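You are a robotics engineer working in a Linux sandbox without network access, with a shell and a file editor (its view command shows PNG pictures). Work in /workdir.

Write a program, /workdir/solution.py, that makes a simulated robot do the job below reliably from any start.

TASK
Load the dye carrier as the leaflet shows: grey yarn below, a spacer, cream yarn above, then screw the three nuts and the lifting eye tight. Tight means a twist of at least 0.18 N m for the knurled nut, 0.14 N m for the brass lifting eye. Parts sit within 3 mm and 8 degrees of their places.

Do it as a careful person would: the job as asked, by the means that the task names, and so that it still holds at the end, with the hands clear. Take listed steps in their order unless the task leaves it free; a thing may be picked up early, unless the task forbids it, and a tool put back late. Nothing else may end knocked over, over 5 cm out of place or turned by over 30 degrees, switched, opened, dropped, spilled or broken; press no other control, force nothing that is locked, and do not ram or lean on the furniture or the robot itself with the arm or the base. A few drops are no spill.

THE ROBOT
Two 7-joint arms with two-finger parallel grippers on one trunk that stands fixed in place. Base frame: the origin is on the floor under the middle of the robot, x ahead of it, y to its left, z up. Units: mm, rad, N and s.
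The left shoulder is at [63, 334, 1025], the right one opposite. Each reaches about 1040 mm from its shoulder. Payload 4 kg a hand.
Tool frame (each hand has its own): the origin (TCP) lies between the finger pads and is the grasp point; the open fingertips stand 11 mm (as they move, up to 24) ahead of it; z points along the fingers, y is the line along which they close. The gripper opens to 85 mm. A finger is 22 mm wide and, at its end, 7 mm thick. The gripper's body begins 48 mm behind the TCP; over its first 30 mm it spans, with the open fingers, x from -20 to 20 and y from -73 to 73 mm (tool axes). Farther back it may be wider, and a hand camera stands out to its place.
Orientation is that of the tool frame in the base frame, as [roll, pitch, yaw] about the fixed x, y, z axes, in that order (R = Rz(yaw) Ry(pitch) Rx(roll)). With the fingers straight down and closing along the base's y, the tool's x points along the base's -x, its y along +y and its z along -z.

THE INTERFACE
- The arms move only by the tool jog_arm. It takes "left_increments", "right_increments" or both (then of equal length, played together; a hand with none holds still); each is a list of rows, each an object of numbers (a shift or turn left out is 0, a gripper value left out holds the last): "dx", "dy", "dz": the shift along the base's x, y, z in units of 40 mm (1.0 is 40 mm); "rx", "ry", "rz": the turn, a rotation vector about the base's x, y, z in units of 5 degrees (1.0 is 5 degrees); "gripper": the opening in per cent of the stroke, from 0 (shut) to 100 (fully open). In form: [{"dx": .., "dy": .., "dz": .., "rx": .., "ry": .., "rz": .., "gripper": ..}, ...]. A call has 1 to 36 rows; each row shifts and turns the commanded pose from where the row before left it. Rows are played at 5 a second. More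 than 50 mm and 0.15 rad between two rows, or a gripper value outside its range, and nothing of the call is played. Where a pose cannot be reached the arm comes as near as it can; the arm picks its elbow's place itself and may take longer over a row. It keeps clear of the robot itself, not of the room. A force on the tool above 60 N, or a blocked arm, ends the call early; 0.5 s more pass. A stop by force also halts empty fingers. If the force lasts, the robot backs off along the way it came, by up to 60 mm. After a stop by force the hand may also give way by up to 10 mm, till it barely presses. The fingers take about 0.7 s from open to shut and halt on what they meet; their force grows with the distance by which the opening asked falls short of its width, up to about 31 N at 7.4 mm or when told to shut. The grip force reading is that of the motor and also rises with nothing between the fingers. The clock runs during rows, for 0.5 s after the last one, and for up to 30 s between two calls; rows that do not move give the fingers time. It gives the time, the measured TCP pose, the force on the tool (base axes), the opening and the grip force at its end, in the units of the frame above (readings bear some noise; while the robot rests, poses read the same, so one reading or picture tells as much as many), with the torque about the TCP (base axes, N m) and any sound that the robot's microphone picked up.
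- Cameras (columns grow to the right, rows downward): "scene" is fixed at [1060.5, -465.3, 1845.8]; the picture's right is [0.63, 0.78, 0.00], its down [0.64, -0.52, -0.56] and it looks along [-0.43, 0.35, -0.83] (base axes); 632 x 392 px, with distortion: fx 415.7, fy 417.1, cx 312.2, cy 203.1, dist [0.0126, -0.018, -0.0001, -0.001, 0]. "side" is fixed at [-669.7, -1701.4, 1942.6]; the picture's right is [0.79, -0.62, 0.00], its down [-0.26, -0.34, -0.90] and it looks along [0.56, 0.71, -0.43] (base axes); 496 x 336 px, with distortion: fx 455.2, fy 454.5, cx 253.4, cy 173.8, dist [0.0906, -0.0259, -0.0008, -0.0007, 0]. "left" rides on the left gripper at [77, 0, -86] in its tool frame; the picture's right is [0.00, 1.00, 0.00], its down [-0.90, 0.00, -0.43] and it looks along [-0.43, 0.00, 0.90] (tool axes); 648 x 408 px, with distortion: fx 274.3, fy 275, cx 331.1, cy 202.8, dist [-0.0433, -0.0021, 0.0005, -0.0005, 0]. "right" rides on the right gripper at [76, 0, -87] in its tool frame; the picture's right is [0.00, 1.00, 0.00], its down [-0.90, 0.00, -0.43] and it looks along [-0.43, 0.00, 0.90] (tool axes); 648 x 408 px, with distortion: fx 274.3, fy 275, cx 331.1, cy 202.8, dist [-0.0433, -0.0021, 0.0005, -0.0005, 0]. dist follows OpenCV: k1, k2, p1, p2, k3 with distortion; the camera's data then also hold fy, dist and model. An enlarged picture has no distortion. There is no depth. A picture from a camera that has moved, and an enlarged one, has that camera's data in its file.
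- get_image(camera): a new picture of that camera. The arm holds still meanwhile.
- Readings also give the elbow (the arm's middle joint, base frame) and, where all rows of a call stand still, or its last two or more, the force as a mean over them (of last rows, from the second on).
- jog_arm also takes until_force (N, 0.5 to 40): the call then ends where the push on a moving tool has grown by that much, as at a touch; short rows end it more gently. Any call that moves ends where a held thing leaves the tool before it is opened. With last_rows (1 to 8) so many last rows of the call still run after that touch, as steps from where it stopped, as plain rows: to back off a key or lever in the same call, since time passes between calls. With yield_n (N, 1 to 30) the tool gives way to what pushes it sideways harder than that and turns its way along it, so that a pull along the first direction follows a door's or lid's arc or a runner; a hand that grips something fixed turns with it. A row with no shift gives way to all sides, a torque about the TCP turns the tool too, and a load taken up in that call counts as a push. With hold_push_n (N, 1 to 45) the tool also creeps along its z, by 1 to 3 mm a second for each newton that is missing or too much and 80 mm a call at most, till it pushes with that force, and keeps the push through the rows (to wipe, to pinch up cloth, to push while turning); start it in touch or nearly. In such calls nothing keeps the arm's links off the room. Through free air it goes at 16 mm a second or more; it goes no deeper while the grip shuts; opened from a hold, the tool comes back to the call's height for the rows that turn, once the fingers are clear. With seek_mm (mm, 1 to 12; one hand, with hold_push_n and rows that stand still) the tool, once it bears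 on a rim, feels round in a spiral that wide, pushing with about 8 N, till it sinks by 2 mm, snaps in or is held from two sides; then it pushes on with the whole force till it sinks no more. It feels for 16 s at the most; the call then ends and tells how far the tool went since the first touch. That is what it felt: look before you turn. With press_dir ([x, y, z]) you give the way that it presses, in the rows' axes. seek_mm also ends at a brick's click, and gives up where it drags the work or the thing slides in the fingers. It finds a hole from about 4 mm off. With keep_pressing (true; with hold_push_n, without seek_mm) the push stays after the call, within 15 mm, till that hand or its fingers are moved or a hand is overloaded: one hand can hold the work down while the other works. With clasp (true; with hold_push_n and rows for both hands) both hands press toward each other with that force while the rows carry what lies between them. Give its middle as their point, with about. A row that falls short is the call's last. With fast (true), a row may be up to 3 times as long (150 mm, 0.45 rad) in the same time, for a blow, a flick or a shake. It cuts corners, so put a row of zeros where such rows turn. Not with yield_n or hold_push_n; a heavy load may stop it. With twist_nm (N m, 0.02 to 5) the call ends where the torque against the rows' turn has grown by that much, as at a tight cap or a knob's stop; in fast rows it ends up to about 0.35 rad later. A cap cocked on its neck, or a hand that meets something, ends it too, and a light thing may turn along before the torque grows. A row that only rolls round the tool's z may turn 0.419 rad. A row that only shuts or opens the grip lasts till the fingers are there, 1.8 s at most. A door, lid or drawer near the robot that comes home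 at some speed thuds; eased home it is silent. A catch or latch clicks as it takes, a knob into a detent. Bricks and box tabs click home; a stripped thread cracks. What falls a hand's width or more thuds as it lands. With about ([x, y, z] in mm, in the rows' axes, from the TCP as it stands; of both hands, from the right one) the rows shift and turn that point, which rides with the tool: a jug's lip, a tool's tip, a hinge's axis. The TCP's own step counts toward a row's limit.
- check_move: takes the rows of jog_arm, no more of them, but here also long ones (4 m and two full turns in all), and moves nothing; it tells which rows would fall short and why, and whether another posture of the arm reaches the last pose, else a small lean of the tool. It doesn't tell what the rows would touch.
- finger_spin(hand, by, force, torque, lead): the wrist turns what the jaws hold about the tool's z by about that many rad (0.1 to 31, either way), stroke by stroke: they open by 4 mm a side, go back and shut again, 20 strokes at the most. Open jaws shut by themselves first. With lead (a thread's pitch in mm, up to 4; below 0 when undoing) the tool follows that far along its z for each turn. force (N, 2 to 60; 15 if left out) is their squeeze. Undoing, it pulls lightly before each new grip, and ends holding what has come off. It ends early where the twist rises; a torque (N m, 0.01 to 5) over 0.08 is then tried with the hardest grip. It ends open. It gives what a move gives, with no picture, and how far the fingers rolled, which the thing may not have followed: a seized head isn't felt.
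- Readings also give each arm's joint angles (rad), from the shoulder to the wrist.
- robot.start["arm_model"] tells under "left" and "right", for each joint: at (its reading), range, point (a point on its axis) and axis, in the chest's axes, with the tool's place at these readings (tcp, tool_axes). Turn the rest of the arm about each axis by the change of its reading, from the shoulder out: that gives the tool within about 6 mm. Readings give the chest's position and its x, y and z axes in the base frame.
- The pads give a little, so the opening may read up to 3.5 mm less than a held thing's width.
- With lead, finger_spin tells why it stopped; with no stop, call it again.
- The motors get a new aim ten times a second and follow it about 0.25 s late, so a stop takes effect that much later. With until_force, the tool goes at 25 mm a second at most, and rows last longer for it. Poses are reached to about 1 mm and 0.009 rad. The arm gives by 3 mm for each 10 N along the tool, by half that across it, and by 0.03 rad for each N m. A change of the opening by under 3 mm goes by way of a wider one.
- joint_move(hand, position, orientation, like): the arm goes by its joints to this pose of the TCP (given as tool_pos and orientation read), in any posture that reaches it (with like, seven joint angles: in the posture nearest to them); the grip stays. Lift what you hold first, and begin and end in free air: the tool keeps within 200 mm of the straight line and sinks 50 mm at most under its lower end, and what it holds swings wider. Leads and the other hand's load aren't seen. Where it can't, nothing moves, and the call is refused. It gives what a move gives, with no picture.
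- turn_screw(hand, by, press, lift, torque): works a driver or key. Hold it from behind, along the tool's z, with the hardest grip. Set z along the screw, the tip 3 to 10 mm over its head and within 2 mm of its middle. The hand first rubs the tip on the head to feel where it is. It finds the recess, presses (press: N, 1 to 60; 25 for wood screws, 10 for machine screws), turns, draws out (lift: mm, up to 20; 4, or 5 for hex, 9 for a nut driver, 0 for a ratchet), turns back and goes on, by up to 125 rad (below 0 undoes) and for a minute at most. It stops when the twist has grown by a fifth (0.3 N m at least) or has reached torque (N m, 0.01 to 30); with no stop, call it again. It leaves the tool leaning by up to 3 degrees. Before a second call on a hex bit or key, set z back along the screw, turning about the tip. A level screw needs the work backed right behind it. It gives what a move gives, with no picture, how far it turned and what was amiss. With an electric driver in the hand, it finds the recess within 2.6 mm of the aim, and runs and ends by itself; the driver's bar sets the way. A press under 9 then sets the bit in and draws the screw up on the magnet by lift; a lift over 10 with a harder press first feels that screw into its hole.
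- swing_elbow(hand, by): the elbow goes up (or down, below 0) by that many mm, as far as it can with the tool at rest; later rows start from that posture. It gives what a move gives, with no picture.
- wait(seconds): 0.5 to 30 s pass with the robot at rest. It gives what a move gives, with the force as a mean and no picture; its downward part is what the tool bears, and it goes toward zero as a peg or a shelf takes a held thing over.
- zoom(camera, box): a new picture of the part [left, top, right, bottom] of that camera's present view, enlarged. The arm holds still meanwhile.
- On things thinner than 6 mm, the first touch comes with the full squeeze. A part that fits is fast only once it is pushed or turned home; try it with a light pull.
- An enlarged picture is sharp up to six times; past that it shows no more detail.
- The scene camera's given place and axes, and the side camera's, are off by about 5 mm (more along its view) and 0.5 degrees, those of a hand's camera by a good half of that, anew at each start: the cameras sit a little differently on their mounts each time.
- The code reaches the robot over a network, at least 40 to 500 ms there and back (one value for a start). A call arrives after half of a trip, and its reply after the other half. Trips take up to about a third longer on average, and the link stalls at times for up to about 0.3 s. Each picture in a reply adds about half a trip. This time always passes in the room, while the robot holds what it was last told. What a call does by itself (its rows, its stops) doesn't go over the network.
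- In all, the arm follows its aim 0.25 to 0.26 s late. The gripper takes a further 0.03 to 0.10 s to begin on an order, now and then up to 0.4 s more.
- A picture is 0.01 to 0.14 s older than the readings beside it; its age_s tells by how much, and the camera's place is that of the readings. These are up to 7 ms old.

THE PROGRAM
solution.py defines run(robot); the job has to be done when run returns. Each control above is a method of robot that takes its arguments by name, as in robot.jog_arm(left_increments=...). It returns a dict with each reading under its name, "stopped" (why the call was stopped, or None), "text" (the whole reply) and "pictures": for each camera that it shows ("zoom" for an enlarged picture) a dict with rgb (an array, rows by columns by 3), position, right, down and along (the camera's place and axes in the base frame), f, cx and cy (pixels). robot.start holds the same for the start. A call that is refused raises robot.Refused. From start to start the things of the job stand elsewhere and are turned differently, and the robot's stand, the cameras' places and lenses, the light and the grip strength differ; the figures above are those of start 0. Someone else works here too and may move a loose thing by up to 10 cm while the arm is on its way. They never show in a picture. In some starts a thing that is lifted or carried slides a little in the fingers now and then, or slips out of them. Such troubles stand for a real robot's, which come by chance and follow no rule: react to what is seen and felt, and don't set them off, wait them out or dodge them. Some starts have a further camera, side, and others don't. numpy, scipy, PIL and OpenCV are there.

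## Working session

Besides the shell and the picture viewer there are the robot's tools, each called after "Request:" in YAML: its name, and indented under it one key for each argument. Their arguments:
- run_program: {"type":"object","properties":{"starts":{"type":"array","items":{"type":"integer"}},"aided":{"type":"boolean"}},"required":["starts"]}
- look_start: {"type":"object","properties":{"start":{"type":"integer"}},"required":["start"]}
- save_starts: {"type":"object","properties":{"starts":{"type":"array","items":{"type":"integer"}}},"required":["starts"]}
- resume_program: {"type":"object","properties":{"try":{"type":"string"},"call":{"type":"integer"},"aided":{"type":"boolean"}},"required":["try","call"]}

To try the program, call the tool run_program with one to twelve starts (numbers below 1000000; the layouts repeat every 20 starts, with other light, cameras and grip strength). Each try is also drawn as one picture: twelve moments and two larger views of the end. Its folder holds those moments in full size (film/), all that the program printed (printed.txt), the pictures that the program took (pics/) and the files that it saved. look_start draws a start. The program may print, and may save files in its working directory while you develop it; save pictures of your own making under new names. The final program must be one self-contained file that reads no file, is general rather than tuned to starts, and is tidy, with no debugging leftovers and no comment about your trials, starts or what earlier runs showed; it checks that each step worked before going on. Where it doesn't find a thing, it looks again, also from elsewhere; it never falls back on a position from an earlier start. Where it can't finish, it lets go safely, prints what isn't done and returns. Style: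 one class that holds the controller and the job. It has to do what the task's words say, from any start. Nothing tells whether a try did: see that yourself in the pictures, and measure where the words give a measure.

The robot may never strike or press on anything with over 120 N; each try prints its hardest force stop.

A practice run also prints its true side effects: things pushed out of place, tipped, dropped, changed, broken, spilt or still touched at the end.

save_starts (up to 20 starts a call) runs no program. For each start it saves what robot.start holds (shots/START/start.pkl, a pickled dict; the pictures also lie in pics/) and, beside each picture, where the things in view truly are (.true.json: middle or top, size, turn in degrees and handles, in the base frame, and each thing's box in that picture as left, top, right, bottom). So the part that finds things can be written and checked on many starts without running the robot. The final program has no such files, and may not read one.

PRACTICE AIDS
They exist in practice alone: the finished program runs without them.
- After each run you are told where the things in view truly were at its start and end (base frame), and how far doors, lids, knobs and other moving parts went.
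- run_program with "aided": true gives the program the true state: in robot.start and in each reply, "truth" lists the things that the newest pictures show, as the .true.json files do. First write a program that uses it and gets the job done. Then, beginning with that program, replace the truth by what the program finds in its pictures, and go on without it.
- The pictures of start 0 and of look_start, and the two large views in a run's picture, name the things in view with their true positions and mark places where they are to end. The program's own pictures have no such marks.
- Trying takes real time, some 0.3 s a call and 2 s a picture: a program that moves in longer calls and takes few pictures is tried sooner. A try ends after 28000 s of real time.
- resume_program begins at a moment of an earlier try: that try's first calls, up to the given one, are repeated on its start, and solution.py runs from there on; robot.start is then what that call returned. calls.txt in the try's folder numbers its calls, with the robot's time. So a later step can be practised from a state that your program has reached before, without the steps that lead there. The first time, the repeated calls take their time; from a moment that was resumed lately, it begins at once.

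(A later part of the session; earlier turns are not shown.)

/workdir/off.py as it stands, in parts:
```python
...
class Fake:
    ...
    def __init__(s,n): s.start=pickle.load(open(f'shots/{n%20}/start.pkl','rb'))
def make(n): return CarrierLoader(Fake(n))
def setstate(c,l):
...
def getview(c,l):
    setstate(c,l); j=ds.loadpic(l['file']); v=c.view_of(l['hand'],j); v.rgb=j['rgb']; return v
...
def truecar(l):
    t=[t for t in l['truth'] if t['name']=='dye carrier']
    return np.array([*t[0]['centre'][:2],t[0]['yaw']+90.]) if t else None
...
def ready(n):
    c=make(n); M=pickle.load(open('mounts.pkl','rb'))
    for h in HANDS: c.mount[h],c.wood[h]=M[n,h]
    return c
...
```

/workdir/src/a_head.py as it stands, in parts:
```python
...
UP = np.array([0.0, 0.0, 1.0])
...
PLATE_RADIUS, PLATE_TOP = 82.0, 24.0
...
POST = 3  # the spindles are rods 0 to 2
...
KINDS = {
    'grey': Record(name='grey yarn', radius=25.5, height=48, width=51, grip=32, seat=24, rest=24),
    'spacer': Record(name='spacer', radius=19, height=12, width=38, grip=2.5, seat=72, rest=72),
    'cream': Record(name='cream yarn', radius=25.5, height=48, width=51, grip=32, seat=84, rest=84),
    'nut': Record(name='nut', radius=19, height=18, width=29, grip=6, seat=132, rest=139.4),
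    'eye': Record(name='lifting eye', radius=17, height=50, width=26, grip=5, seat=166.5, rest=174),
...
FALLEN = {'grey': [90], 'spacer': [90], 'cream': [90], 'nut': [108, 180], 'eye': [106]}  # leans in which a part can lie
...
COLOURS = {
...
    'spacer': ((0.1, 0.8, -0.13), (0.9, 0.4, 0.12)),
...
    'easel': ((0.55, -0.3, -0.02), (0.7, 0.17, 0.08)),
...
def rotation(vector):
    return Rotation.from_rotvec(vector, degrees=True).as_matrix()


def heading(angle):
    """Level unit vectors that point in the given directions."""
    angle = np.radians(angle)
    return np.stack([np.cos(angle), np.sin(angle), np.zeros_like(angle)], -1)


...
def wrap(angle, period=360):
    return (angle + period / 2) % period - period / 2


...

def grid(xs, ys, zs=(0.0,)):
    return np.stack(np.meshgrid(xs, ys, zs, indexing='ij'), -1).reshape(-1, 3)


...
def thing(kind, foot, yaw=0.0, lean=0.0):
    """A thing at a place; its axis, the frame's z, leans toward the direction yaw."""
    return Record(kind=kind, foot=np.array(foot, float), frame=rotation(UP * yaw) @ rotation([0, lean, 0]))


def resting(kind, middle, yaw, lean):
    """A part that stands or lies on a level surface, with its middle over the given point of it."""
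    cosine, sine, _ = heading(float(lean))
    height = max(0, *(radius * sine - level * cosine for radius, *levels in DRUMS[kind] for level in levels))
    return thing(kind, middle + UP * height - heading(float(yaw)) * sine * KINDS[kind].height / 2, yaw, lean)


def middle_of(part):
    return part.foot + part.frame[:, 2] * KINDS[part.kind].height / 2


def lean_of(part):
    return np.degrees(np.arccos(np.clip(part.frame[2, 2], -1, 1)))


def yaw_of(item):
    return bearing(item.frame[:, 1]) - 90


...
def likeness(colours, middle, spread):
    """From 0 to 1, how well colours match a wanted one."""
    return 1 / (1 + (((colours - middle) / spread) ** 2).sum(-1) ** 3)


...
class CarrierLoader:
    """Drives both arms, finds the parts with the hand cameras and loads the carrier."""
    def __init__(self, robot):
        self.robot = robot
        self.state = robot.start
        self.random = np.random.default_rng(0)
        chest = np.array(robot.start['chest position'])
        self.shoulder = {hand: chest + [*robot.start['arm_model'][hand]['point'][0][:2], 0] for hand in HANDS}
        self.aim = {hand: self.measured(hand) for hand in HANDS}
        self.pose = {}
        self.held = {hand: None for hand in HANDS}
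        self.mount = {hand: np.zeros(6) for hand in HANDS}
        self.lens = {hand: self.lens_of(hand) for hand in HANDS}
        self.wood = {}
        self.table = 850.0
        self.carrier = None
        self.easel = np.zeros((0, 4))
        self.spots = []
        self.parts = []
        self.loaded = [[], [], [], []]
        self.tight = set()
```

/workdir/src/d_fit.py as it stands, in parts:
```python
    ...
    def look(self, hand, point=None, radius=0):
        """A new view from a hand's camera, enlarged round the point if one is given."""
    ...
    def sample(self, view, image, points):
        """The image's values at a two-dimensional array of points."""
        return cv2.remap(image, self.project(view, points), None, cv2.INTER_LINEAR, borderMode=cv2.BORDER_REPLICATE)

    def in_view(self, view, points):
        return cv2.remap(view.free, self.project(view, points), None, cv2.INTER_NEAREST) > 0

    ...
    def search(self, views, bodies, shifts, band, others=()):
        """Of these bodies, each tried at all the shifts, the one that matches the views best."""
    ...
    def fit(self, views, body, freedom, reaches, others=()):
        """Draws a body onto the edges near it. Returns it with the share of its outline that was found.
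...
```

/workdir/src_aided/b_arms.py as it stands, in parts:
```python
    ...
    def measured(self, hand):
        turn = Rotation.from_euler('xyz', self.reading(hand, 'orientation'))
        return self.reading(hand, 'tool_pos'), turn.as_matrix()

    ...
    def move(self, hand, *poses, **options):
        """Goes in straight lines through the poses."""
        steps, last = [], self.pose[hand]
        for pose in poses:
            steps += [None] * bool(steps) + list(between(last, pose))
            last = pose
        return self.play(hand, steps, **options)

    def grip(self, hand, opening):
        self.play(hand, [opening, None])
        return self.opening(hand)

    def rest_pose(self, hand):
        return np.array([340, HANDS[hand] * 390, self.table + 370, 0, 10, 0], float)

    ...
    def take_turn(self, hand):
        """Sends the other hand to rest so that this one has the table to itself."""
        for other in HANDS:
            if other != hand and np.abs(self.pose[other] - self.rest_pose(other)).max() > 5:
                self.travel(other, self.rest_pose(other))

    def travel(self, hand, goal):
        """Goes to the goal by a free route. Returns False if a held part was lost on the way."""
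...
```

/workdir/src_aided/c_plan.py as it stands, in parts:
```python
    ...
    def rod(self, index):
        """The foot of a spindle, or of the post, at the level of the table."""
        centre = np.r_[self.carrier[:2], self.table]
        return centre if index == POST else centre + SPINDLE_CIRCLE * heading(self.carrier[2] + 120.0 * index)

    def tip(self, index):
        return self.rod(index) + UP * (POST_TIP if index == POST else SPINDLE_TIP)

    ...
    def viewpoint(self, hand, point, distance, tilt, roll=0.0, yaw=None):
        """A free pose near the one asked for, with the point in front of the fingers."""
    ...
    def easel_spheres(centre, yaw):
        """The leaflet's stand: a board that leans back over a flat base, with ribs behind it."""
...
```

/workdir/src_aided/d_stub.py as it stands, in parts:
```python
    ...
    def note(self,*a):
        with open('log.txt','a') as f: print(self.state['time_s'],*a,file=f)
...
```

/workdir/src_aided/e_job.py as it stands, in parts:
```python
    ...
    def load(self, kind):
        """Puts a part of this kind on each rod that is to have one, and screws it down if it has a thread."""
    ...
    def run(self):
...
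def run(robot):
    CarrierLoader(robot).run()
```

```bash
cd /workdir; cat > src/d_see.py <<'E'
    # ---------------------------------------------------------------- finding things

    def carrier_body(self):
        """The carrier with all that is on its spindles."""
        body = [thing('plate', self.rod(POST), self.carrier[2]), thing('post', self.rod(POST))]
        for index in range(POST):
            body.append(thing('spindle', self.rod(index)))
            body += [thing(kind, self.rod(index) + UP * KINDS[kind].seat) for kind in self.loaded[index]]
        return body

    def surface(self, point):
        """The point of the table, or of the carrier's plate, that lies under this one."""
        return np.r_[point[:2], self.table + PLATE_TOP * (apart(point, self.carrier) < PLATE_RADIUS)]

    def best_views(self, views, point):
        """Those of the views that show a point best."""
        views = sorted(views, key=lambda view: np.linalg.norm(view.place - point))
        return [view for view in views if self.in_view(view, point[None, None] + 20 * UP).all()][:4] or views[:1]

    def blobs(self, views, kind, radius, height, count):
        """The places on the table that look most like a spot of this colour and size."""
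        xs, ys = np.arange(250, 1000, 4.0), np.arange(-800, 700, 4.0)
        points = grid(xs, ys, [self.table + height]).reshape(len(xs), len(ys), 3)
        total, seen = 0, 0.3
        for view in views:
            inside = self.in_view(view, points)
            total += inside * likeness(self.sample(view, view.image, points) - self.wood[view.hand], *COLOURS[kind])
            seen += inside
        share = (total / seen).astype(np.float32)
        score = cv2.GaussianBlur(share, (0, 0), radius / 7) - cv2.GaussianBlur(share, (0, 0), radius / 3)
        peaks = np.argwhere((score == cv2.dilate(score, np.ones((9, 9)))) & (score > 0.06))
        return [points[i, j] - UP * height for i, j in sorted(peaks, key=lambda peak: -score[tuple(peak)])[:count]]

    def locate(self, views, kind, point, leans, grain, reach):
        """The best match for a part near the point, in any of these leans; its share tells how good that is."""
        others = self.carrier_body() if apart(point, self.carrier) < 220 else ()
        steps, parts = np.arange(-reach, reach + 1, grain), []
        for lean in leans:
            turns = bool(lean % 180 or kind == 'eye')
            yaws = np.arange(0, 360 if lean % 90 else 180, 15.0) if turns else [0.0]
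            bodies = [[resting(kind, self.surface(point), yaw, lean)] for yaw in yaws]
            body = self.search(views, bodies, grid(steps, steps), 0.8 * grain, others)
            reaches = np.array([2, 1.3, 1, 1]) * (grain if len(views) > 1 else 1.3)
            (part,), part.share = self.fit(views, body, np.diag([5, 5, 0, 0, 0, 10 * turns]), reaches, others)
            parts.append(part)
        return max(parts, key=lambda part: part.share)

    def find_carrier(self, views, places, yaws, reach, others=()):
        """Looks for the carrier round these places and takes over what it finds. Returns whether it did."""
        known, steps = self.carrier, np.arange(-reach, reach + 1, 4.0)
        for place in places:
            near, bodies = self.best_views(views, place), []
            plate = self.search(near, [[thing('plate', place)]], grid(steps, steps), 4, others)[0]
            for yaw in yaws:
                self.carrier = np.r_[plate.foot[:2], yaw]
                bodies.append(self.carrier_body())
            body = self.search(near, bodies, np.zeros((1, 3)), 3, others)
            body, share = self.fit(near, body, np.diag([5, 5, 0, 0, 0, 5]), (8, 5, 3), others)
            self.note('find_carrier', share, body[0].foot, yaw_of(body[0]))
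            if share > 0.25:
                self.carrier = np.r_[body[0].foot[:2], yaw_of(body[0])]
                return True
        self.carrier = known
        return False

    def find_easel(self, views):
        steps = np.arange(-120, 121, 15.0)
        bodies = [[thing('easel', place, yaw)] for place in self.blobs(views, 'easel', 150, 60, 2) for yaw in range(-21, 22, 6)]
        if bodies:
            body = self.search(views, bodies, grid(steps, steps), 12)
            (easel,), share = self.fit(views, body, np.diag([20, 20, 0, 0, 0, 5]), (28, 18, 10, 6, 6))
            self.note('easel', share, easel.foot, yaw_of(easel))
            if share > 0.2:
                self.easel = self.easel_spheres(easel)

    def missing(self, kind):
        return (1 if kind == 'eye' else 3) - sum(kind in stack for stack in self.loaded)

    def find_parts(self, views):
        """Lists the loose parts. Where more things look like a part than there are, it keeps the likeliest."""
        self.parts = []
        for kind in filter(self.missing, KINDS):
            size, found = KINDS[kind], []
            places = self.blobs(views, kind, size.radius, 0.55 * size.height, 6)
            for leans in [0], FALLEN[kind]:
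                for rank, place in enumerate(places):
                    sure = [part for part in found + self.parts if part.share > 0.38]
                    if sum(part.kind == kind for part in sure) >= self.missing(kind) and leans[0]:
                        break
                    if all(apart(place, middle_of(part)) > 25 for part in sure):
                        part = self.locate(self.best_views(views, place), kind, place, leans, 3, 12)
                        doubts = sum(apart(place, decoy) < 20 for other, decoy in self.decoys if other == kind)
                        part.share -= 0.01 * rank + 0.12 * doubts + 0.1 * (apart(place, (550, -100)) > 620)
                        found.append(part)
            self.note('found', kind, [(middle_of(p).round().tolist(), round(lean_of(p)), round(p.share, 2)) for p in found if p.share > .2])
            for part in sorted(found, key=lambda part: -part.share):
                free = all(apart(middle_of(part), middle_of(other)) > 25 for other in self.parts)
                if part.share > 0.24 and free and min(apart(middle_of(part), self.rod(index)) for index in range(4)) > 16:
                    if sum(other.kind == kind for other in self.parts) < self.missing(kind):
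                        self.parts.append(part)
                    else:
                        self.decoys.append((kind, middle_of(part)))

    def survey(self, shift=(0, 0)):
        """Looks down on the whole table with both hands, finds the carrier and returns the views."""
        views = []
        for hand, ys in ('left', (300, 30)), ('right', (-400, -100)):
            self.take_turn(hand)
            self.grip(hand, 85)
            self.travel(hand, self.rest_pose(hand))
            for x, y, tilt in (440, ys[0], 24), (600, ys[0], 28), (600, ys[1], 28), (440, ys[1], 24):
                self.move(hand, np.array([x + shift[0], y + shift[1], self.table + 340, 0, tilt, 0]))
                views.append(self.look(hand))
            if hand not in self.wood:
                colours = np.vstack([view.image[:220:4, ::4].reshape(-1, 3) for view in views[-4:]])
                self.wood[hand] = np.median(colours[np.abs(colours[:, 1] - np.percentile(colours[:, 1], 70)) < 0.12], axis=0)
        if self.carrier is None:
            found = self.find_carrier(views, self.blobs(views, 'plate', PLATE_RADIUS, PLATE_TOP, 5), np.arange(-60, 60, 8.0), 24)
        else:
            found = self.find_carrier(views, [self.rod(POST)], self.carrier[2] + np.arange(-40, 41, 8.0), 108)
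        if not len(self.easel):
            self.find_easel(views)
        return views if found else None

    def look_round(self, first=False):
        """Surveys the table, from other places each time, until the carrier is found; then lists the parts."""
        for attempt in range(3):
            views = self.survey(self.random.uniform((-60, -70), (10, 70)) * (attempt > 0 or not first))
            if views:
                if first:
                    self.calibrate()
                return self.find_parts(views)
        raise RuntimeError('the carrier was not found')

    def calibrate(self):
        """Learns how the cameras sit on the hands, and the table's height, by looking at the carrier from all sides."""
        heights = []
        for hand in 'right', 'left':
            self.take_turn(hand)
            views, point = [], self.rod(POST) + UP * 90
            for tilt, roll, distance in (25, -100, 150), (15, 0, 130), (48, 0, 150), (25, 100, 150):
                pose = self.viewpoint(hand, point, distance, tilt, roll)
                if pose is not None:
                    self.travel(hand, pose)
                    views.append(self.look(hand, point, 110))
            freedom = np.diag([20, 20, 20, 0, 0, 10, 3, 3, 3, 0.4, 0.4, 0.4])
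            body, share = self.fit(views, self.carrier_body(), freedom, (12, 8, 5, 3, 2, 1.5, 1.5))
            self.note('calibrate', hand, len(views), share, body[0].foot, yaw_of(body[0]), self.mount[hand])
            if share > 0.35:
                self.carrier = np.r_[body[0].foot[:2], yaw_of(body[0])]
                heights.append(body[0].foot[2])
            else:
                self.mount[hand] = np.zeros(6)
        self.table = np.mean(heights or [self.table])

    def sight(self, hand, part):
        """Looks at a loose part from close by and corrects its place. Returns whether it is there."""
        middle = middle_of(part)
        views = [self.look(hand, middle + 5 * UP, 55)]
        leans = [0] if lean_of(part) < 20 and part.share > 0.38 else [0, *FALLEN[part.kind]]
        seen = self.locate(views, part.kind, middle, leans, 2, 14)
        self.note('sight', part.kind, seen.share, middle_of(seen), middle_of(seen) - middle, lean_of(seen), yaw_of(seen))
        if seen.share < 0.27:
            self.decoys.append((part.kind, middle))
            return False
        part.foot, part.frame = seen.foot, seen.frame
        return True

    def check_carrier(self, hand, others=()):
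        """Corrects the carrier's place from where the hand now is. Returns whether it was seen."""
        for attempt in range(2):
            views = [self.look(hand, self.rod(POST) + UP * 60, 115)]
            body, share = self.fit(views, self.carrier_body(), np.diag([4, 4, 0, 0, 0, 4]), (6, 4, 2.5, 1.5, 1.2), others)
            self.note('carrier', share, body[0].foot[:2], yaw_of(body[0]))
            if share > 0.24:
                self.carrier = np.r_[body[0].foot[:2], self.carrier[2] + wrap(yaw_of(body[0]) - self.carrier[2])]
                return True
            yaws = self.carrier[2] + np.arange(-40, 41, 8.0)
            if attempt or not self.find_carrier([self.look(hand)], [self.rod(POST)], yaws, 108, others):
                return False

    def in_hand(self, hand):
        """The held part as it is believed to be."""
        (place, frame), part, pose = self.measured(hand), self.held[hand], self.pose[hand]
        item = thing(part.kind, place + frame @ part.offset, pose[3], part.tilt - pose[4])
        item.frame = item.frame @ rotation(90 * UP)
        return item

    def check_hold(self, hand):
        """Looks whether the held part has sunk or turned in the fingers, and corrects for that."""
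        part, item, (place, frame) = self.held[hand], self.in_hand(hand), self.measured(hand)
        size, ahead, across = KINDS[part.kind], heading(self.pose[hand][3]), heading(self.pose[hand][3] + 90)
        views = [self.look(hand, item.foot + UP * 0.7 * size.height, size.radius + 16)]
        swing = np.r_[np.cross(UP * (size.grip + 6), across) * np.radians(2), 2 * across]
        freedom = np.array([[0, 0, 2, 0, 0, 0], [*0.15 * ahead, 0, 0, 0], [*0.5 * across, 0, 0, 0], swing])
        body = self.search(views, [[item]], grid([0], [0], np.arange(-13, 1.0)), 1.2)
        (seen,), share = self.fit(views, body, freedom, (4, 3, 2, 1.5, 1))
        sunk, lean = item.foot[2] - seen.foot[2], np.degrees(np.arcsin(seen.frame[:, 2] @ ahead))
        self.note('hold', share, sunk, lean, (seen.foot - item.foot) @ ahead)
        if abs(lean) > 3:
            part.offset, part.tilt = (seen.foot - place) @ frame * [1, 0, 1], self.pose[hand][4] + lean
        elif sunk > 2:
            part.offset = part.offset - sunk * UP @ frame

    def seen_on(self, hand, index, kind):
        """Looks for a part on a rod. Returns it, or None, with the height of its foot over its seat."""
        size, views = KINDS[kind], []
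        self.check_carrier(hand, [thing(kind, self.rod(index) + UP * size.rest)])
        seat = self.rod(index) + UP * size.seat
        others = [item for item in self.carrier_body() if item.kind != kind or np.linalg.norm(item.foot - seat) > 1]
        views = [self.look(hand, seat + UP * 0.8 * size.height, 50)]
        bodies = [[thing(kind, seat, yaw)] for yaw in (np.arange(0, 180, 10.0) if kind == 'eye' else [0.0])]
        body = self.search(views, bodies, grid([0], [0], np.arange(-1, self.tip(index)[2] - seat[2], 1.5)), 1.2, others)
        (part,), share = self.fit(views, body, np.diag([0.5, 0.5, 1, 0, 0, 5 * (kind == 'eye')]), (3, 2, 1.5, 1.2), others)
        part.rise = part.foot[2] - seat[2]
        self.note('seen_on', kind, index, share, part.foot - seat, yaw_of(part))
        return part if share > 0.2 else None

E
python3 - <<'E'
s=open('/workdir/src/a_head.py').read()
s=s.replace('''def grid(xs''','''def apart(first, second):
    """The level distance between two points."""
    return np.hypot(first[0] - second[0], first[1] - second[1])


def grid(xs''')
s=s.replace("        self.spots = []\n","        self.spots = []\n        self.decoys = []\n")
open('/workdir/src/a_head.py','w').write(s)
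s=open('/workdir/off.py').read()
s=s.replace("def make(n): return CarrierLoader(Fake(n))","LOG=[]\nCarrierLoader.note=lambda s,*a: LOG.append(a)\ndef make(n): return CarrierLoader(Fake(n))")
open('/workdir/off.py','w').write(s)
E
cat > t_seat.py <<'E'
from off import *
exec(sys.argv[1] if len(sys.argv)>1 else '')
E={};F={};ims=[];S={}
for n in ds.STARTS:
    L=ds.run(n); c=ready(n)
    for i,l in enumerate(L):
        if l['tag']=='sight':
            k=l['kind']; v=getview(c,l); c.carrier=[truecar(q) for q in L[:i] if truecar(q) is not None][-1]
            up=c.locate([v],k,np.array(l['foot'])+[3,-2,0],[0],2,14); 
            ly=c.locate([v],k,np.array(l['foot'])+[3,-2,0],FALLEN[k],2,14) if i%3==0 else Record(share=0)
            off=c.locate([v],k,np.array(l['foot'])+[22,-20,0],[0],2,14)
            S.setdefault(k,[]).append((up.share,ly.share/up.share,off.share))
        if l['tag']!='seated': continue
        k=l['kind']; v=getview(c,l); v2=getview(c,L[i+1]); c.carrier=truecar(L[i+1])+[1,-1,1]; q=[v2,v]; c.look=lambda *a:q.pop(0) if len(q)>1 else q[0]
        t=near(l,k,c.rod(l['rod'])+UP*(l['height']+KINDS[k].height/2)); LOG.clear(); t0=time.time()
        c.seen_on(l['hand'],l['rod'],k); r=LOG[-1]
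        e=[r[3],r[4][2]-(t['centre'][2]-KINDS[k].height/2-850-KINDS[k].seat),np.hypot(*r[4][:2]),wrap(r[5]-t['yaw']-90,180)*(k=='eye'),LOG[0][1],time.time()-t0]
        E.setdefault(k,[]).append(e)
        if abs(e[1])>3 or e[0]<.22: print(n,k,np.array(e),l['pose'][4])
        # wrong kind test: next kind is not there
        nk={'grey':'spacer','spacer':'cream','cream':'nut'}.get(k)
        if nk: q[:]=[v2,v]; c.seen_on(l['hand'],l['rod'],nk); F.setdefault(nk,[]).append(LOG[-1][3])
for k,e in E.items(): e=np.array(e); print(k,'mean',e.mean(0),'min',e.min(0),'max',e.max(0),'absent max',np.percentile(F.get(k,[0]),[50,90,100]))
for k,e in S.items(): e=np.array(e); print('sight',k,'min',e.min(0),'max',e.max(0))
E
python3 t_seat.py
```

```text
0 grey [ 0.2  -0.79  0.67  0.    0.42  0.2 ] 8.0
0 spacer [0.61 4.17 0.3  0.   0.45 0.24] 22.0
1 grey [ 0.19 -0.72  0.49 -0.    0.39  0.18] 8.0
11 grey [0.21 0.27 0.18 0.   0.41 0.22] 15.0
14 grey [ 0.17 -0.77  0.31  0.    0.41  0.23] 8.0
16 grey [0.18 2.98 0.12 0.   0.4  0.16] 8.0
18 spacer [ 0.59  4.02  0.79 -0.    0.4   0.3 ] 15.0
grey mean [ 0.34 -0.44  0.32  0.    0.45  0.19] min [ 0.17 -1.58  0.04 -0.    0.37  0.11] max [ 0.49  2.98  0.81 -0.    0.51  0.23] absent max [0. 0. 0.]
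spacer mean [0.64 0.38 0.33 0.   0.44 0.24] min [ 0.5  -0.82  0.06  0.    0.38  0.15] max [0.72 4.17 0.79 0.   0.49 0.34] absent max [0. 0. 0.]
cream mean [ 0.48 -0.15  0.33  0.    0.43  0.29] min [ 0.35 -1.35  0.01  0.    0.34  0.2 ] max [0.59 1.75 0.76 0.   0.52 0.44] absent max [0.01 0.04 0.07]
nut mean [0.51 0.11 0.23 0.   0.41 0.38] min [ 0.42 -1.09  0.02  0.    0.31  0.24] max [0.6  2.59 0.57 0.   0.53 0.54] absent max [0.09 0.13 0.18]
eye mean [ 0.49 -1.5   0.24 -1.62  0.43  0.96] min [ 0.44 -2.62  0.02 -3.01  0.37  0.67] max [ 0.54 -0.03  0.45  1.14  0.46  1.16] absent max [0. 0. 0.]
sight grey min [0.48 0.   0.04] max [0.72 0.5  0.18]
sight spacer min [0.61 0.   0.04] max [0.81 0.34 0.14]
sight cream min [0.54 0.   0.06] max [0.68 0.4  0.16]
sight nut min [0.58 0.   0.09] max [0.66 0.5  0.2 ]
sight eye min [0.34 0.   0.13] max [0.53 0.34 0.26]
```

```bash
cd /workdir; python3 - <<'E'
import pickle
s=pickle.load(open('shots/0/start.pkl','rb')); print(s['arm_model']['left']['range'])
E
cat plantest.py | head -50; grep -h "^[0-9.]* lower" runs/013_start{0,7,2}/log.txt | head -50 | cut -c1-90; grep -h screwed runs/013_start*/log.txt | awk '{print $3,$4}' | tr '\n' ';' | cut -c1-900
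```

```text
[[-3.05433, 3.05433], [-2.19911, 2.19911], [-3.05433, 3.05433], [0.03491, 2.53073], [-3.05433, 3.05433], [-2.04204, 2.04204], [-3.05433, 3.05433]]
import pickle,json,glob,sys,time,numpy as np
src=''.join(open(f'src/{n}.py').read() for n in('a_head','b_arms','c_plan'))
exec(src)
class R: pass
KN={'grey':'grey','cream':'cream','orange':'spacer','knurled':'nut','brass':'eye'}
def layout(s):
    T={}
    for f in glob.glob(f'shots/{s}/pics/*.true.json'):
        for x in json.load(open(f))['things']:
            if 'size' in x: T[(x['name'],tuple(x['centre']))]=x
    try:
        for x in json.load(open(f'runs/008_start{s}/log.json'))['truth']: T[(x['name'],tuple(x['centre']))]=x
    except Exception: pass
    return list(T.values())
if __name__=='__main__':
  for s in map(int,sys.argv[1:]):
    r=R(); r.start=pickle.load(open(f'shots/{s}/start.pkl','rb')); J=CarrierLoader(r); T=layout(s)
    C=[t for t in T if t['name']=='dye carrier']; C=C[0]['centre'] if C else [660,-70]
    J.carrier=np.array([C[0],C[1],0.]); L=[t for t in T if t['name']=='leaflet']
    l,yaw=(L[0]['centre'],L[0]['yaw']) if L else ([C[0]-50,C[1]+600],-90)
    J.easel=J.easel_spheres(np.array([l[0],l[1],850.]),yaw+90)
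    for t in T:
        if t['name'].split()[-1] in('package','spacer','nut','eye'):
            k=KN[t['name'].split()[0]]; J.parts.append(Record(kind=k,foot=np.array([*t['centre'][:2],850.]),yaw=t['yaw'],radius=KINDS[k].radius,height=KINDS[k].height))
    J.pose={h:J.rest_pose(h) for h in HANDS}; t0=time.time(); o=f'{s} {C[:2]}:'; J.state=dict(J.state)
    for k in KINDS:
        rods=[POST] if k=='eye' else [0,1,2]; o+=f' |{k[0]}'
        while rods:
            m=J.choose(k,rods)
            if not m: o+=' NONE'; [J.loaded[i].append(k) for i in rods]; break
            h=m.hand; tilt=m.pose[4]; off=J.grip_offset(k,tilt); J.state[h+'_gripper_width']=KINDS[k].width+16
            for oh in HANDS:
                if oh!=h: J.pose[oh]=J.rest_pose(oh)
            hov=raised(m.pose,HOVER); n1=n2='X'
            try: n1=len(J.route(h,hov))
            except RuntimeError: pass
            J.pose[h]=hov
            J.parts=[p for p in J.parts if p is not m.part]; m.part.offset=off; J.held[h]=m.part; J.state[h+'_gripper_width']=KINDS[k].width
            c,yaw,z=J.place_plan(h,k,m.rod,off,tilt); g=J.pose_for(J.tip(m.rod)+UP*14,off,yaw,tilt)
            try: n2=len(J.route(h,g))
            except RuntimeError: pass
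            J.pose[h]=raised(g,20); J.held[h]=None
            o+=f' {h[0]}{m.rod}t{tilt:.0f}d{z-KINDS[k].rest:.0f}'+f'[{n1}{n2}]'
            J.loaded[m.rod].append(k); rods.remove(m.rod)
            if k in TWIST:
                p=J.stroke_plan(k,m.rod,h)
                o+=f'({p.hand[0]}t{p.tilt},{p.high-p.low:.0f})' if p else '(NONE)'
    print(o,f'{time.time()-t0:.0f}s',flush=True)
102.1 lower grey 24.1 24.0 [0. 0. 0.] [ 0.  -0.8  0.4]
138.2 lower grey 23.8 24.0 [0. 0. 0.] [ 0.2  0.5 -0.8]
164.1 lower grey 59.8 60.0 [0. 0. 0.] [-0.5  0.  -0.8]
193.6 lower spacer 125.3 76.0 [0. 0. 0.] [ 0.6 -0.4  0.1]
195.9 lower spacer 126.7 76.0 [1.8 0.  0. ] [-0.7  1.   0.3]
199.2 lower spacer 103.0 76.0 [0.  1.8 0. ] [-0.5 -1.4  0.5]
202.3 lower spacer 74.9 76.0 [-1.8  0.   0. ] [ 2.4 -2.4 -1. ]
234.1 lower spacer 76.1 76.0 [0. 0. 0.] [ 0.9  0.5 -0.6]
260.6 lower spacer 87.8 88.0 [0. 0. 0.] [-0.2 -0.5 -0.1]
300.3 lower cream 83.9 84.0 [0. 0. 0.] [-0.5 -0.7  0.5]
325.7 lower cream 84.1 84.0 [0. 0. 0.] [-0.1 -0.4 -0.1]
348.6 lower cream 84.0 84.0 [0. 0. 0.] [ 0.6 -0.2 -0.3]
371.8 lower nut 139.4 139.4 [0. 0. 0.] [-0.3  0.4 -0.1]
878.6 lower nut 139.4 139.4 [0. 0. 0.] [-0.7 -0.3  0.5]
3373.6 lower nut 139.5 139.4 [0. 0. 0.] [-0.2  0.4  0.7]
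7827.2 lower eye 173.6 174.0 [0. 0. 0.] [ 1.   0.8 -0.7]
108.6 lower grey 110.1 24.0 [0. 0. 0.] [ 0.3 -0.3 -0.3]
111.2 lower grey 104.8 24.0 [1.8 0.  0. ] [-1.4 -2.7 -5.1]
113.7 lower grey 112.4 24.0 [ 1.5 -0.7  0. ] [-3.2  1.   0.3]
116.9 lower grey 96.2 24.0 [ 0.7 -0.4  0. ] [-0.4 -0.2 -1.3]
119.6 lower grey 91.3 24.0 [-0.  -1.8  0. ] [ 2.5  0.6 -0.1]
122.1 lower grey 93.8 24.0 [ 0.6 -1.6  0. ] [ 1.8  1.1 -1.1]
124.6 lower grey 96.1 24.0 [-0.9  3.3  0. ] [ 1.1  0.2 -0.9]
127.1 lower grey 99.7 24.0 [-3.3  0.9  0. ] [ 1.3 -0.3 -0.9]
129.9 lower grey 93.6 24.0 [-2.4 -2.4  0. ] [ 0.8  0.4 -0.1]
133.2 lower grey 77.4 24.0 [ 0.9 -3.3  0. ] [-1.8  2.6  0.1]
135.6 lower grey 77.8 24.0 [ 0.4 -2.6  0. ] [ 0.2  1.  -1.1]
143.4 lower grey 74.2 24.0 [0. 0. 0.] [ 0.1 -0.8  0. ]
147.9 lower grey 25.3 24.0 [1.8 0.  0. ] [-2.6  0.1 -0.3]
178.6 lower grey 127.2 24.0 [0. 0. 0.] [ 0.1 -0.2  0.1]
181.2 lower grey 126.5 24.0 [1.8 0.  0. ] [-1.7 -0.3  0.7]
186.6 lower grey 52.4 24.0 [0.  1.8 0. ] [-1.5 -3.   0.3]
189.0 lower grey 53.6 24.0 [-0.4  1.   0. ] [-1.7 -2.5 -0.2]
192.2 lower grey 24.8 24.0 [-0.8  0.4  0. ] [-1.9 -2.3  1.3]
218.9 lower grey 60.8 60.0 [0. 0. 0.] [ 0.   0.6 -0.6]
245.7 lower spacer 127.6 84.0 [0. 0. 0.] [ 0.5 -0.6 -0.3]
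248.2 lower spacer 127.4 84.0 [1.8 0.  0. ] [-1.3  0.1  0.3]
250.7 lower spacer 126.1 84.0 [0.  1.8 0. ] [-1.4 -1.5  1.6]
253.2 lower spacer 127.1 84.0 [-1.8  0.   0. ] [ 0.4 -0.1  1.1]
255.8 lower spacer 120.0 84.0 [-0.  -1.8  0. ] [ 1.7  2.3 -0.8]
258.5 lower spacer 117.3 84.0 [ 0.4 -1.2  0. ] [0.2 2.8 0.2]
261.1 lower spacer 113.0 84.0 [ 0.5 -0.5  0. ] [-0.5  3.1  0. ]
263.7 lower spacer 109.5 84.0 [0.3 0.2 0. ] [-1.1  2.1  0.3]
266.3 lower spacer 108.2 84.0 [-2.4 -2.4  0. ] [ 0.1  3.1 -1. ]
268.8 lower spacer 109.2 84.0 [-2.4 -1.6  0. ] [ 0.6  1.7 -0.9]
271.7 lower spacer 98.4 84.0 [ 3.3 -0.9  0. ] [-2.8  0.   0.9]
278.6 lower spacer 97.0 84.0 [0. 0. 0.] [-1.3  0.  -0.5]
281.1 lower spacer 85.5 84.0 [1.8 0.  0. ] [-3.1  1.4  0.7]
310.7 lower spacer 125.8 76.0 [0. 0. 0.] [-0.1 -0.7  0.3]
313.2 lower spacer 126.2 76.0 [1.8 0.  0. ] [-1.9  1.1  2.1]
2515.223974984417 True;3241.4452907493355 False;1514.0800882588183 True;3245.14251301749 False;3252.0398104313435 False;2147.2820808191927 True;2195.689327884955 True;3240.526958813453 False;81.77648521167285 True;2153.355116129666 True;2149.602189465088 True;2145.298515000618 True;2212.574147454072 True;2125.3775459241574 True;2155.962918942774 True;2217.5919682667723 True;2142.025110372203 True;2127.906594602848 True;2146.882971528377 True;2298.2615082484763 True;2253.5097747837212 True;2267.1729665947564 True;2150.398518952366 True;2138.7167313541627 True;2219.7956135790837 True;2203.295876279446 True;2148.694413057077 True;2206.0259519347146 True;2130.781164251612 True;2397.515314877734 True;2150.192761707872 True;2137.791260710099 True;2144.820287946066 True;2492.531349349491 True;2159.60264239716 True;2210.88493986837 True;2159.839622163176 True;2175.458903595874 True;2149.83333624
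```

```bash
cd /workdir; ls -la . src; cat src/a_head.py
```

```text
.:
total 144
drwxr-xr-x  8 agent agent  4096 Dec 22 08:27 .
drwxr-xr-x 22 root  root   4096 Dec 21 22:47 ..
-rw-r--r--  1 agent agent  2686 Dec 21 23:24 base.py
-rw-r--r--  1 agent agent   604 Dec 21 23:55 data.py
-rw-r--r--  1 agent agent   649 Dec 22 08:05 ds.py
-rw-r--r--  1 agent agent  1715 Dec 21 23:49 geo.py
-rw-r--r--  1 agent agent  1215 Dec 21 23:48 leaf.py
-rw-r--r--  1 agent agent   593 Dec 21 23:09 mk.py
-rw-r--r--  1 agent agent   433 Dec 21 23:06 mont.py
-rw-r--r--  1 agent agent  3239 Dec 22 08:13 mounts.pkl
-rw-r--r--  1 agent agent  3911 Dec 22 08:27 off.py
drwxr-xr-x  2 agent agent  4096 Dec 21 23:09 pics
-rw-r--r--  1 agent agent  2677 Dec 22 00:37 plantest.py
drwxr-xr-x 39 agent agent  4096 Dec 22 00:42 runs
drwxr-xr-x 22 agent agent  4096 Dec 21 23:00 shots
-rw-r--r--  1 agent agent 40159 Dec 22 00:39 solution.py
drwxr-xr-x  2 agent agent  4096 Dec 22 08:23 src
drwxr-xr-x  2 agent agent  4096 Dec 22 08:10 src_aided
drwxr-xr-x  3 agent agent  4096 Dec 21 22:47 start0
-rw-r--r--  1 agent agent   747 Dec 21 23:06 summ.py
-rw-r--r--  1 agent agent   955 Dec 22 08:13 t_cal.py
-rw-r--r--  1 agent agent  2044 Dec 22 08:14 t_hold.py
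-rw-r--r--  1 agent agent  1672 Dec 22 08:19 t_hold2.py
-rw-r--r--  1 agent agent  1373 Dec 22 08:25 t_parts.py
-rw-r--r--  1 agent agent  1690 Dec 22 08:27 t_seat.py
-rw-r--r--  1 agent agent  1005 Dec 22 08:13 t_sight.py
-rw-r--r--  1 agent agent   852 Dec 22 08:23 t_surv.py

src:
total 88
drwxr-xr-x 2 agent agent  4096 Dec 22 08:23 .
drwxr-xr-x 8 agent agent  4096 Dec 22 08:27 ..
-rw-r--r-- 1 agent agent 10211 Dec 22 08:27 a_head.py
-rw-r--r-- 1 agent agent  5294 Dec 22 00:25 b_arms.py
-rw-r--r-- 1 agent agent 15120 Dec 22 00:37 c_plan.py
-rw-r--r-- 1 agent agent  7612 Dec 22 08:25 d_fit.py
-rw-r--r-- 1 agent agent 13225 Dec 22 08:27 d_see.py
-rw-r--r-- 1 agent agent  4812 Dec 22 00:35 d_stub.py
-rw-r--r-- 1 agent agent 10962 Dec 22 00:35 e_job.py
"""Loads the dye carrier: grey yarn, spacers, cream yarn, three nuts and the lifting eye.

Lengths are in mm and angles in degrees. A pose is (x, y, z, yaw, tilt, roll) of the TCP: at
zero angles the fingers point down and the hand's camera is on the side away from the robot;
tilt leans the fingers toward the camera's side, about the line along which they close.
Things are found by fitting their outlines to the edges in the hand cameras' pictures.
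"""
import itertools
from copy import copy
from types import SimpleNamespace as Record

import cv2
import numpy as np
from scipy.spatial.transform import Rotation

HANDS = {'left': 1, 'right': -1}
UP = np.array([0.0, 0.0, 1.0])
UPPER_ARM, FOREARM, WRIST_TO_TCP, REACH = 420.8, 314.4, 309.5, 722.0
POSTURE = [0.0, 0.15, 0.0, 1.3, 0.0, 1.5, 0.0]
GIVE = np.array([0.15, 0.15, 0.3])  # mm per N along the tool's axes

# Heights on the carrier count from the table top.
PLATE_RADIUS, PLATE_TOP = 82.0, 24.0
SPINDLE_CIRCLE, SPINDLE_TIP, POST_TIP = 50.0, 145.0, 178.0
POST = 3  # the spindles are rods 0 to 2
PITCH = 1.25
HOVER = 66.0  # how far over its grip the hand waits, and how far it lifts a part straight up

# width: between the pads; grip: height of the fingertips over the part's foot; seat: height of
# the foot when the part is home; rest: the same where it only sits on the start of its thread.
KINDS = {
    'grey': Record(name='grey yarn', radius=25.5, height=48, width=51, grip=32, seat=24, rest=24),
    'spacer': Record(name='spacer', radius=19, height=12, width=38, grip=2.5, seat=72, rest=72),
    'cream': Record(name='cream yarn', radius=25.5, height=48, width=51, grip=32, seat=84, rest=84),
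    'nut': Record(name='nut', radius=19, height=18, width=29, grip=6, seat=132, rest=139.4),
    'eye': Record(name='lifting eye', radius=17, height=50, width=26, grip=5, seat=166.5, rest=174),
}
FALLEN = {'grey': [90], 'spacer': [90], 'cream': [90], 'nut': [108, 180], 'eye': [106]}  # leans in which a part can lie
TWIST = {'nut': 0.30, 'eye': 0.26}  # N m, with a margin over what counts as tight

# Round things as drums (radius, bottom, top) on one axis; a negative radius is a bore.
DRUMS = {
    'grey': [(25.5, 3.3, 44.6), (-6.7, 0.7, 47.3)],
    'cream': [(25.5, 3.3, 44.6), (-10.4, 0.7, 47.5)],
    'spacer': [(19, 0.8, 10.8), (-6.5, 0.8, 11)],
    'nut': [(19, 1.2, 1.6), (13.9, 10, 16.4), (-4.4, 1, 16.8)],
    'eye': [(12.7, 0.5, 17.4)],
    'plate': [(PLATE_RADIUS, 20.6, 21.2)],
    'spindle': [(5.9, PLATE_TOP, 128), (4, 130, 144)],
    'post': [(6, PLATE_TOP, 164), (4.1, 166, 177)],
    'easel': [],
}
RING_HEIGHT, RING_RADIUS, RING_TUBE = 33.0, 13.0, 3.7
EASEL = Record(half_width=210.0, half_depth=96.0, lean=153.0, height=265.0)

# Middle and spread of brightness, warmth and greenness, counted from those of the table's wood.
STEEL = (0.4, -0.37, -0.03), (0.9, 0.17, 0.09)
COLOURS = {
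    'grey': ((-0.18, -0.35, -0.03), (0.62, 0.15, 0.09)),
    'cream': ((0.58, -0.21, 0.0), (0.55, 0.14, 0.08)),
    'spacer': ((0.1, 0.8, -0.13), (0.9, 0.4, 0.12)),
    'eye': ((0.15, 0.4, 0.16), (1.1, 0.36, 0.1)),
    'easel': ((0.55, -0.3, -0.02), (0.7, 0.17, 0.08)),
    'nut': STEEL, 'plate': STEEL, 'spindle': STEEL, 'post': STEEL,
}
CONTRAST = np.float32([1, 3, 4])


def axes(pose):
    """The tool's axes, as columns, for one pose or many."""
    angles = np.asarray(pose, float)[..., 3:] * [1, -1, 1]
    return Rotation.from_euler('ZYZ', angles, degrees=True).as_matrix() * [1, -1, -1]


def rotation(vector):
    return Rotation.from_rotvec(vector, degrees=True).as_matrix()


def heading(angle):
    """Level unit vectors that point in the given directions."""
    angle = np.radians(angle)
    return np.stack([np.cos(angle), np.sin(angle), np.zeros_like(angle)], -1)


def bearing(vector):
    return np.degrees(np.arctan2(vector[..., 1], vector[..., 0]))


def wrap(angle, period=360):
    return (angle + period / 2) % period - period / 2


def unit(vector):
    return vector / np.maximum(np.linalg.norm(vector, axis=-1, keepdims=True), 1e-9)


def apart(first, second):
    """The level distance between two points."""
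    return np.hypot(first[0] - second[0], first[1] - second[1])


def grid(xs, ys, zs=(0.0,)):
    return np.stack(np.meshgrid(xs, ys, zs, indexing='ij'), -1).reshape(-1, 3)


def fingertip(opening):
    """How far the fingertips stand ahead of the TCP."""
    return np.sqrt(57.5 ** 2 - (opening / 2 - 5.7) ** 2) - 33


def raised(pose, by):
    return pose + np.array([0, 0, by, 0, 0, 0])


def between(start, end, step=40.0, turn=8.0):
    """Evenly spaced poses after start, up to and including end."""
    change = end - start
    count = max(np.linalg.norm(change[:3]) / step, np.hypot(change[4], abs(change[3]) + abs(change[5])) / turn)
    return np.linspace(start, end, int(np.ceil(count - 1e-6)) + 1 if count > 1 else 2)[1:]


def thing(kind, foot, yaw=0.0, lean=0.0):
    """A thing at a place; its axis, the frame's z, leans toward the direction yaw."""
    return Record(kind=kind, foot=np.array(foot, float), frame=rotation(UP * yaw) @ rotation([0, lean, 0]))


def resting(kind, middle, yaw, lean):
    """A part that stands or lies on a level surface, with its middle over the given point of it."""
    cosine, sine, _ = heading(float(lean))
    height = max(0, *(radius * sine - level * cosine for radius, *levels in DRUMS[kind] for level in levels))
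    return thing(kind, middle + UP * height - heading(float(yaw)) * sine * KINDS[kind].height / 2, yaw, lean)


def middle_of(part):
    return part.foot + part.frame[:, 2] * KINDS[part.kind].height / 2


def lean_of(part):
    return np.degrees(np.arccos(np.clip(part.frame[2, 2], -1, 1)))


def yaw_of(item):
    return bearing(item.frame[:, 1]) - 90


def moved(body, shift, turn=(0, 0, 0)):
    """The things of a body, turned about the foot of the first and shifted."""
    turn, pivot = rotation(turn), body[0].foot
    return [Record(kind=item.kind, foot=pivot + shift + turn @ (item.foot - pivot), frame=turn @ item.frame) for item in body]


def ring_line():
    """Points on the middle line of the eye's ring, whose hole looks along x."""
    return RING_RADIUS * heading(np.arange(0, 360, 10.0))[:, ::-1] + UP * RING_HEIGHT


def outline(item, camera):
    """Points on the lines that a thing shows to a camera, and their outward normals across the view."""
    camera, lines = (camera - item.foot) @ item.frame, []
    for radius, bottom, top in DRUMS[item.kind]:
        radial = heading(np.linspace(0, 360, int(14 + 1.4 * abs(radius)), endpoint=False))
        for level, side in (bottom, -1), (top, 1):
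            lines.append((abs(radius) * radial + UP * level, np.cross(UP, radial), radius * radial + max(radius, 0) * side * UP))
        if 0 < radius < np.hypot(*camera[:2]):
            half = np.degrees(np.arccos(radius / np.hypot(*camera[:2])))
            levels = np.arange(bottom + 1.5, top, 2 + (top - bottom) / 20)[:, None]
            lines += [(radius * side + UP * levels, UP, side) for side in heading(bearing(camera) + np.array([half, -half]))]
    if item.kind == 'eye':
        ray = unit(UP * RING_HEIGHT - camera)
        sides = Rotation.from_rotvec(np.arange(0, 360, 24.0)[:, None] * ray, degrees=True).apply(unit(np.cross(ray, [1, 2, 3])))
        lines += [(ring_line() + RING_TUBE * side, np.cross(ray, side), side) for side in sides]
    if item.kind == 'easel':
        front, width = -EASEL.half_depth, np.array([0, EASEL.half_width, 0])
        foot, top, back = np.array([[front, 0, 0], [front + EASEL.lean, 0, EASEL.height], [-front, 0, 0]])
        lines += [(np.linspace(end - width, end + width, 24), width, out) for end, out in ((foot, foot - top), (top, top - foot))]
        lines += [(np.linspace(foot, end, 16) + side, end - foot, side) for end in (top, back) for side in (width, -width)]
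    points, along, outward = (np.vstack([np.broadcast_to(line[k], line[0].shape) for line in lines]) for k in range(3))
    normals = unit(np.cross(points - camera, along))
    normals *= np.sign((normals * outward).sum(1, keepdims=True))
    return points @ item.frame.T + item.foot, normals @ item.frame.T


def hidden(points, camera, item):
    """Which of the points a round thing hides from the camera."""
    points = (points - item.foot) @ item.frame
    rays = (camera - item.foot) @ item.frame - points + 1e-6
    result = np.zeros(len(points), bool)
    for radius, bottom, top in DRUMS[item.kind]:
        first, last = np.sort(np.clip(([bottom + 0.2, top - 0.2] - points[:, 2:]) / rays[:, 2:], 0, 1)).T
        nearest = np.clip(-(points * rays)[:, :2].sum(1) / (rays[:, :2] ** 2).sum(1), first, last)
        result |= (last > first) & (np.linalg.norm((points + nearest[:, None] * rays)[:, :2], axis=1) < radius - 0.2)
    if item.kind == 'eye':
        offsets, rays = ring_line() - points[:, None], unit(rays)[:, None]
        offsets -= np.maximum((offsets * rays).sum(2, keepdims=True), 0) * rays
        result |= np.linalg.norm(offsets, axis=2).min(1) < RING_TUBE - 0.1
    return result


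def likeness(colours, middle, spread):
    """From 0 to 1, how well colours match a wanted one."""
    return 1 / (1 + (((colours - middle) / spread) ** 2).sum(-1) ** 3)


def saturated(strength):
    return strength ** 2 / (strength ** 2 + 0.09)


class CarrierLoader:
    """Drives both arms, finds the parts with the hand cameras and loads the carrier."""

    def __init__(self, robot):
        self.robot = robot
        self.state = robot.start
        self.random = np.random.default_rng(0)
        chest = np.array(robot.start['chest position'])
        self.shoulder = {hand: chest + [*robot.start['arm_model'][hand]['point'][0][:2], 0] for hand in HANDS}
        self.aim = {hand: self.measured(hand) for hand in HANDS}
        self.pose = {}
        self.held = {hand: None for hand in HANDS}
        self.mount = {hand: np.zeros(6) for hand in HANDS}
        self.lens = {hand: self.lens_of(hand) for hand in HANDS}
        self.wood = {}
        self.table = 850.0
        self.carrier = None
        self.easel = np.zeros((0, 4))
        self.spots = []
        self.decoys = []
        self.parts = []
        self.loaded = [[], [], [], []]
        self.tight = set()
```

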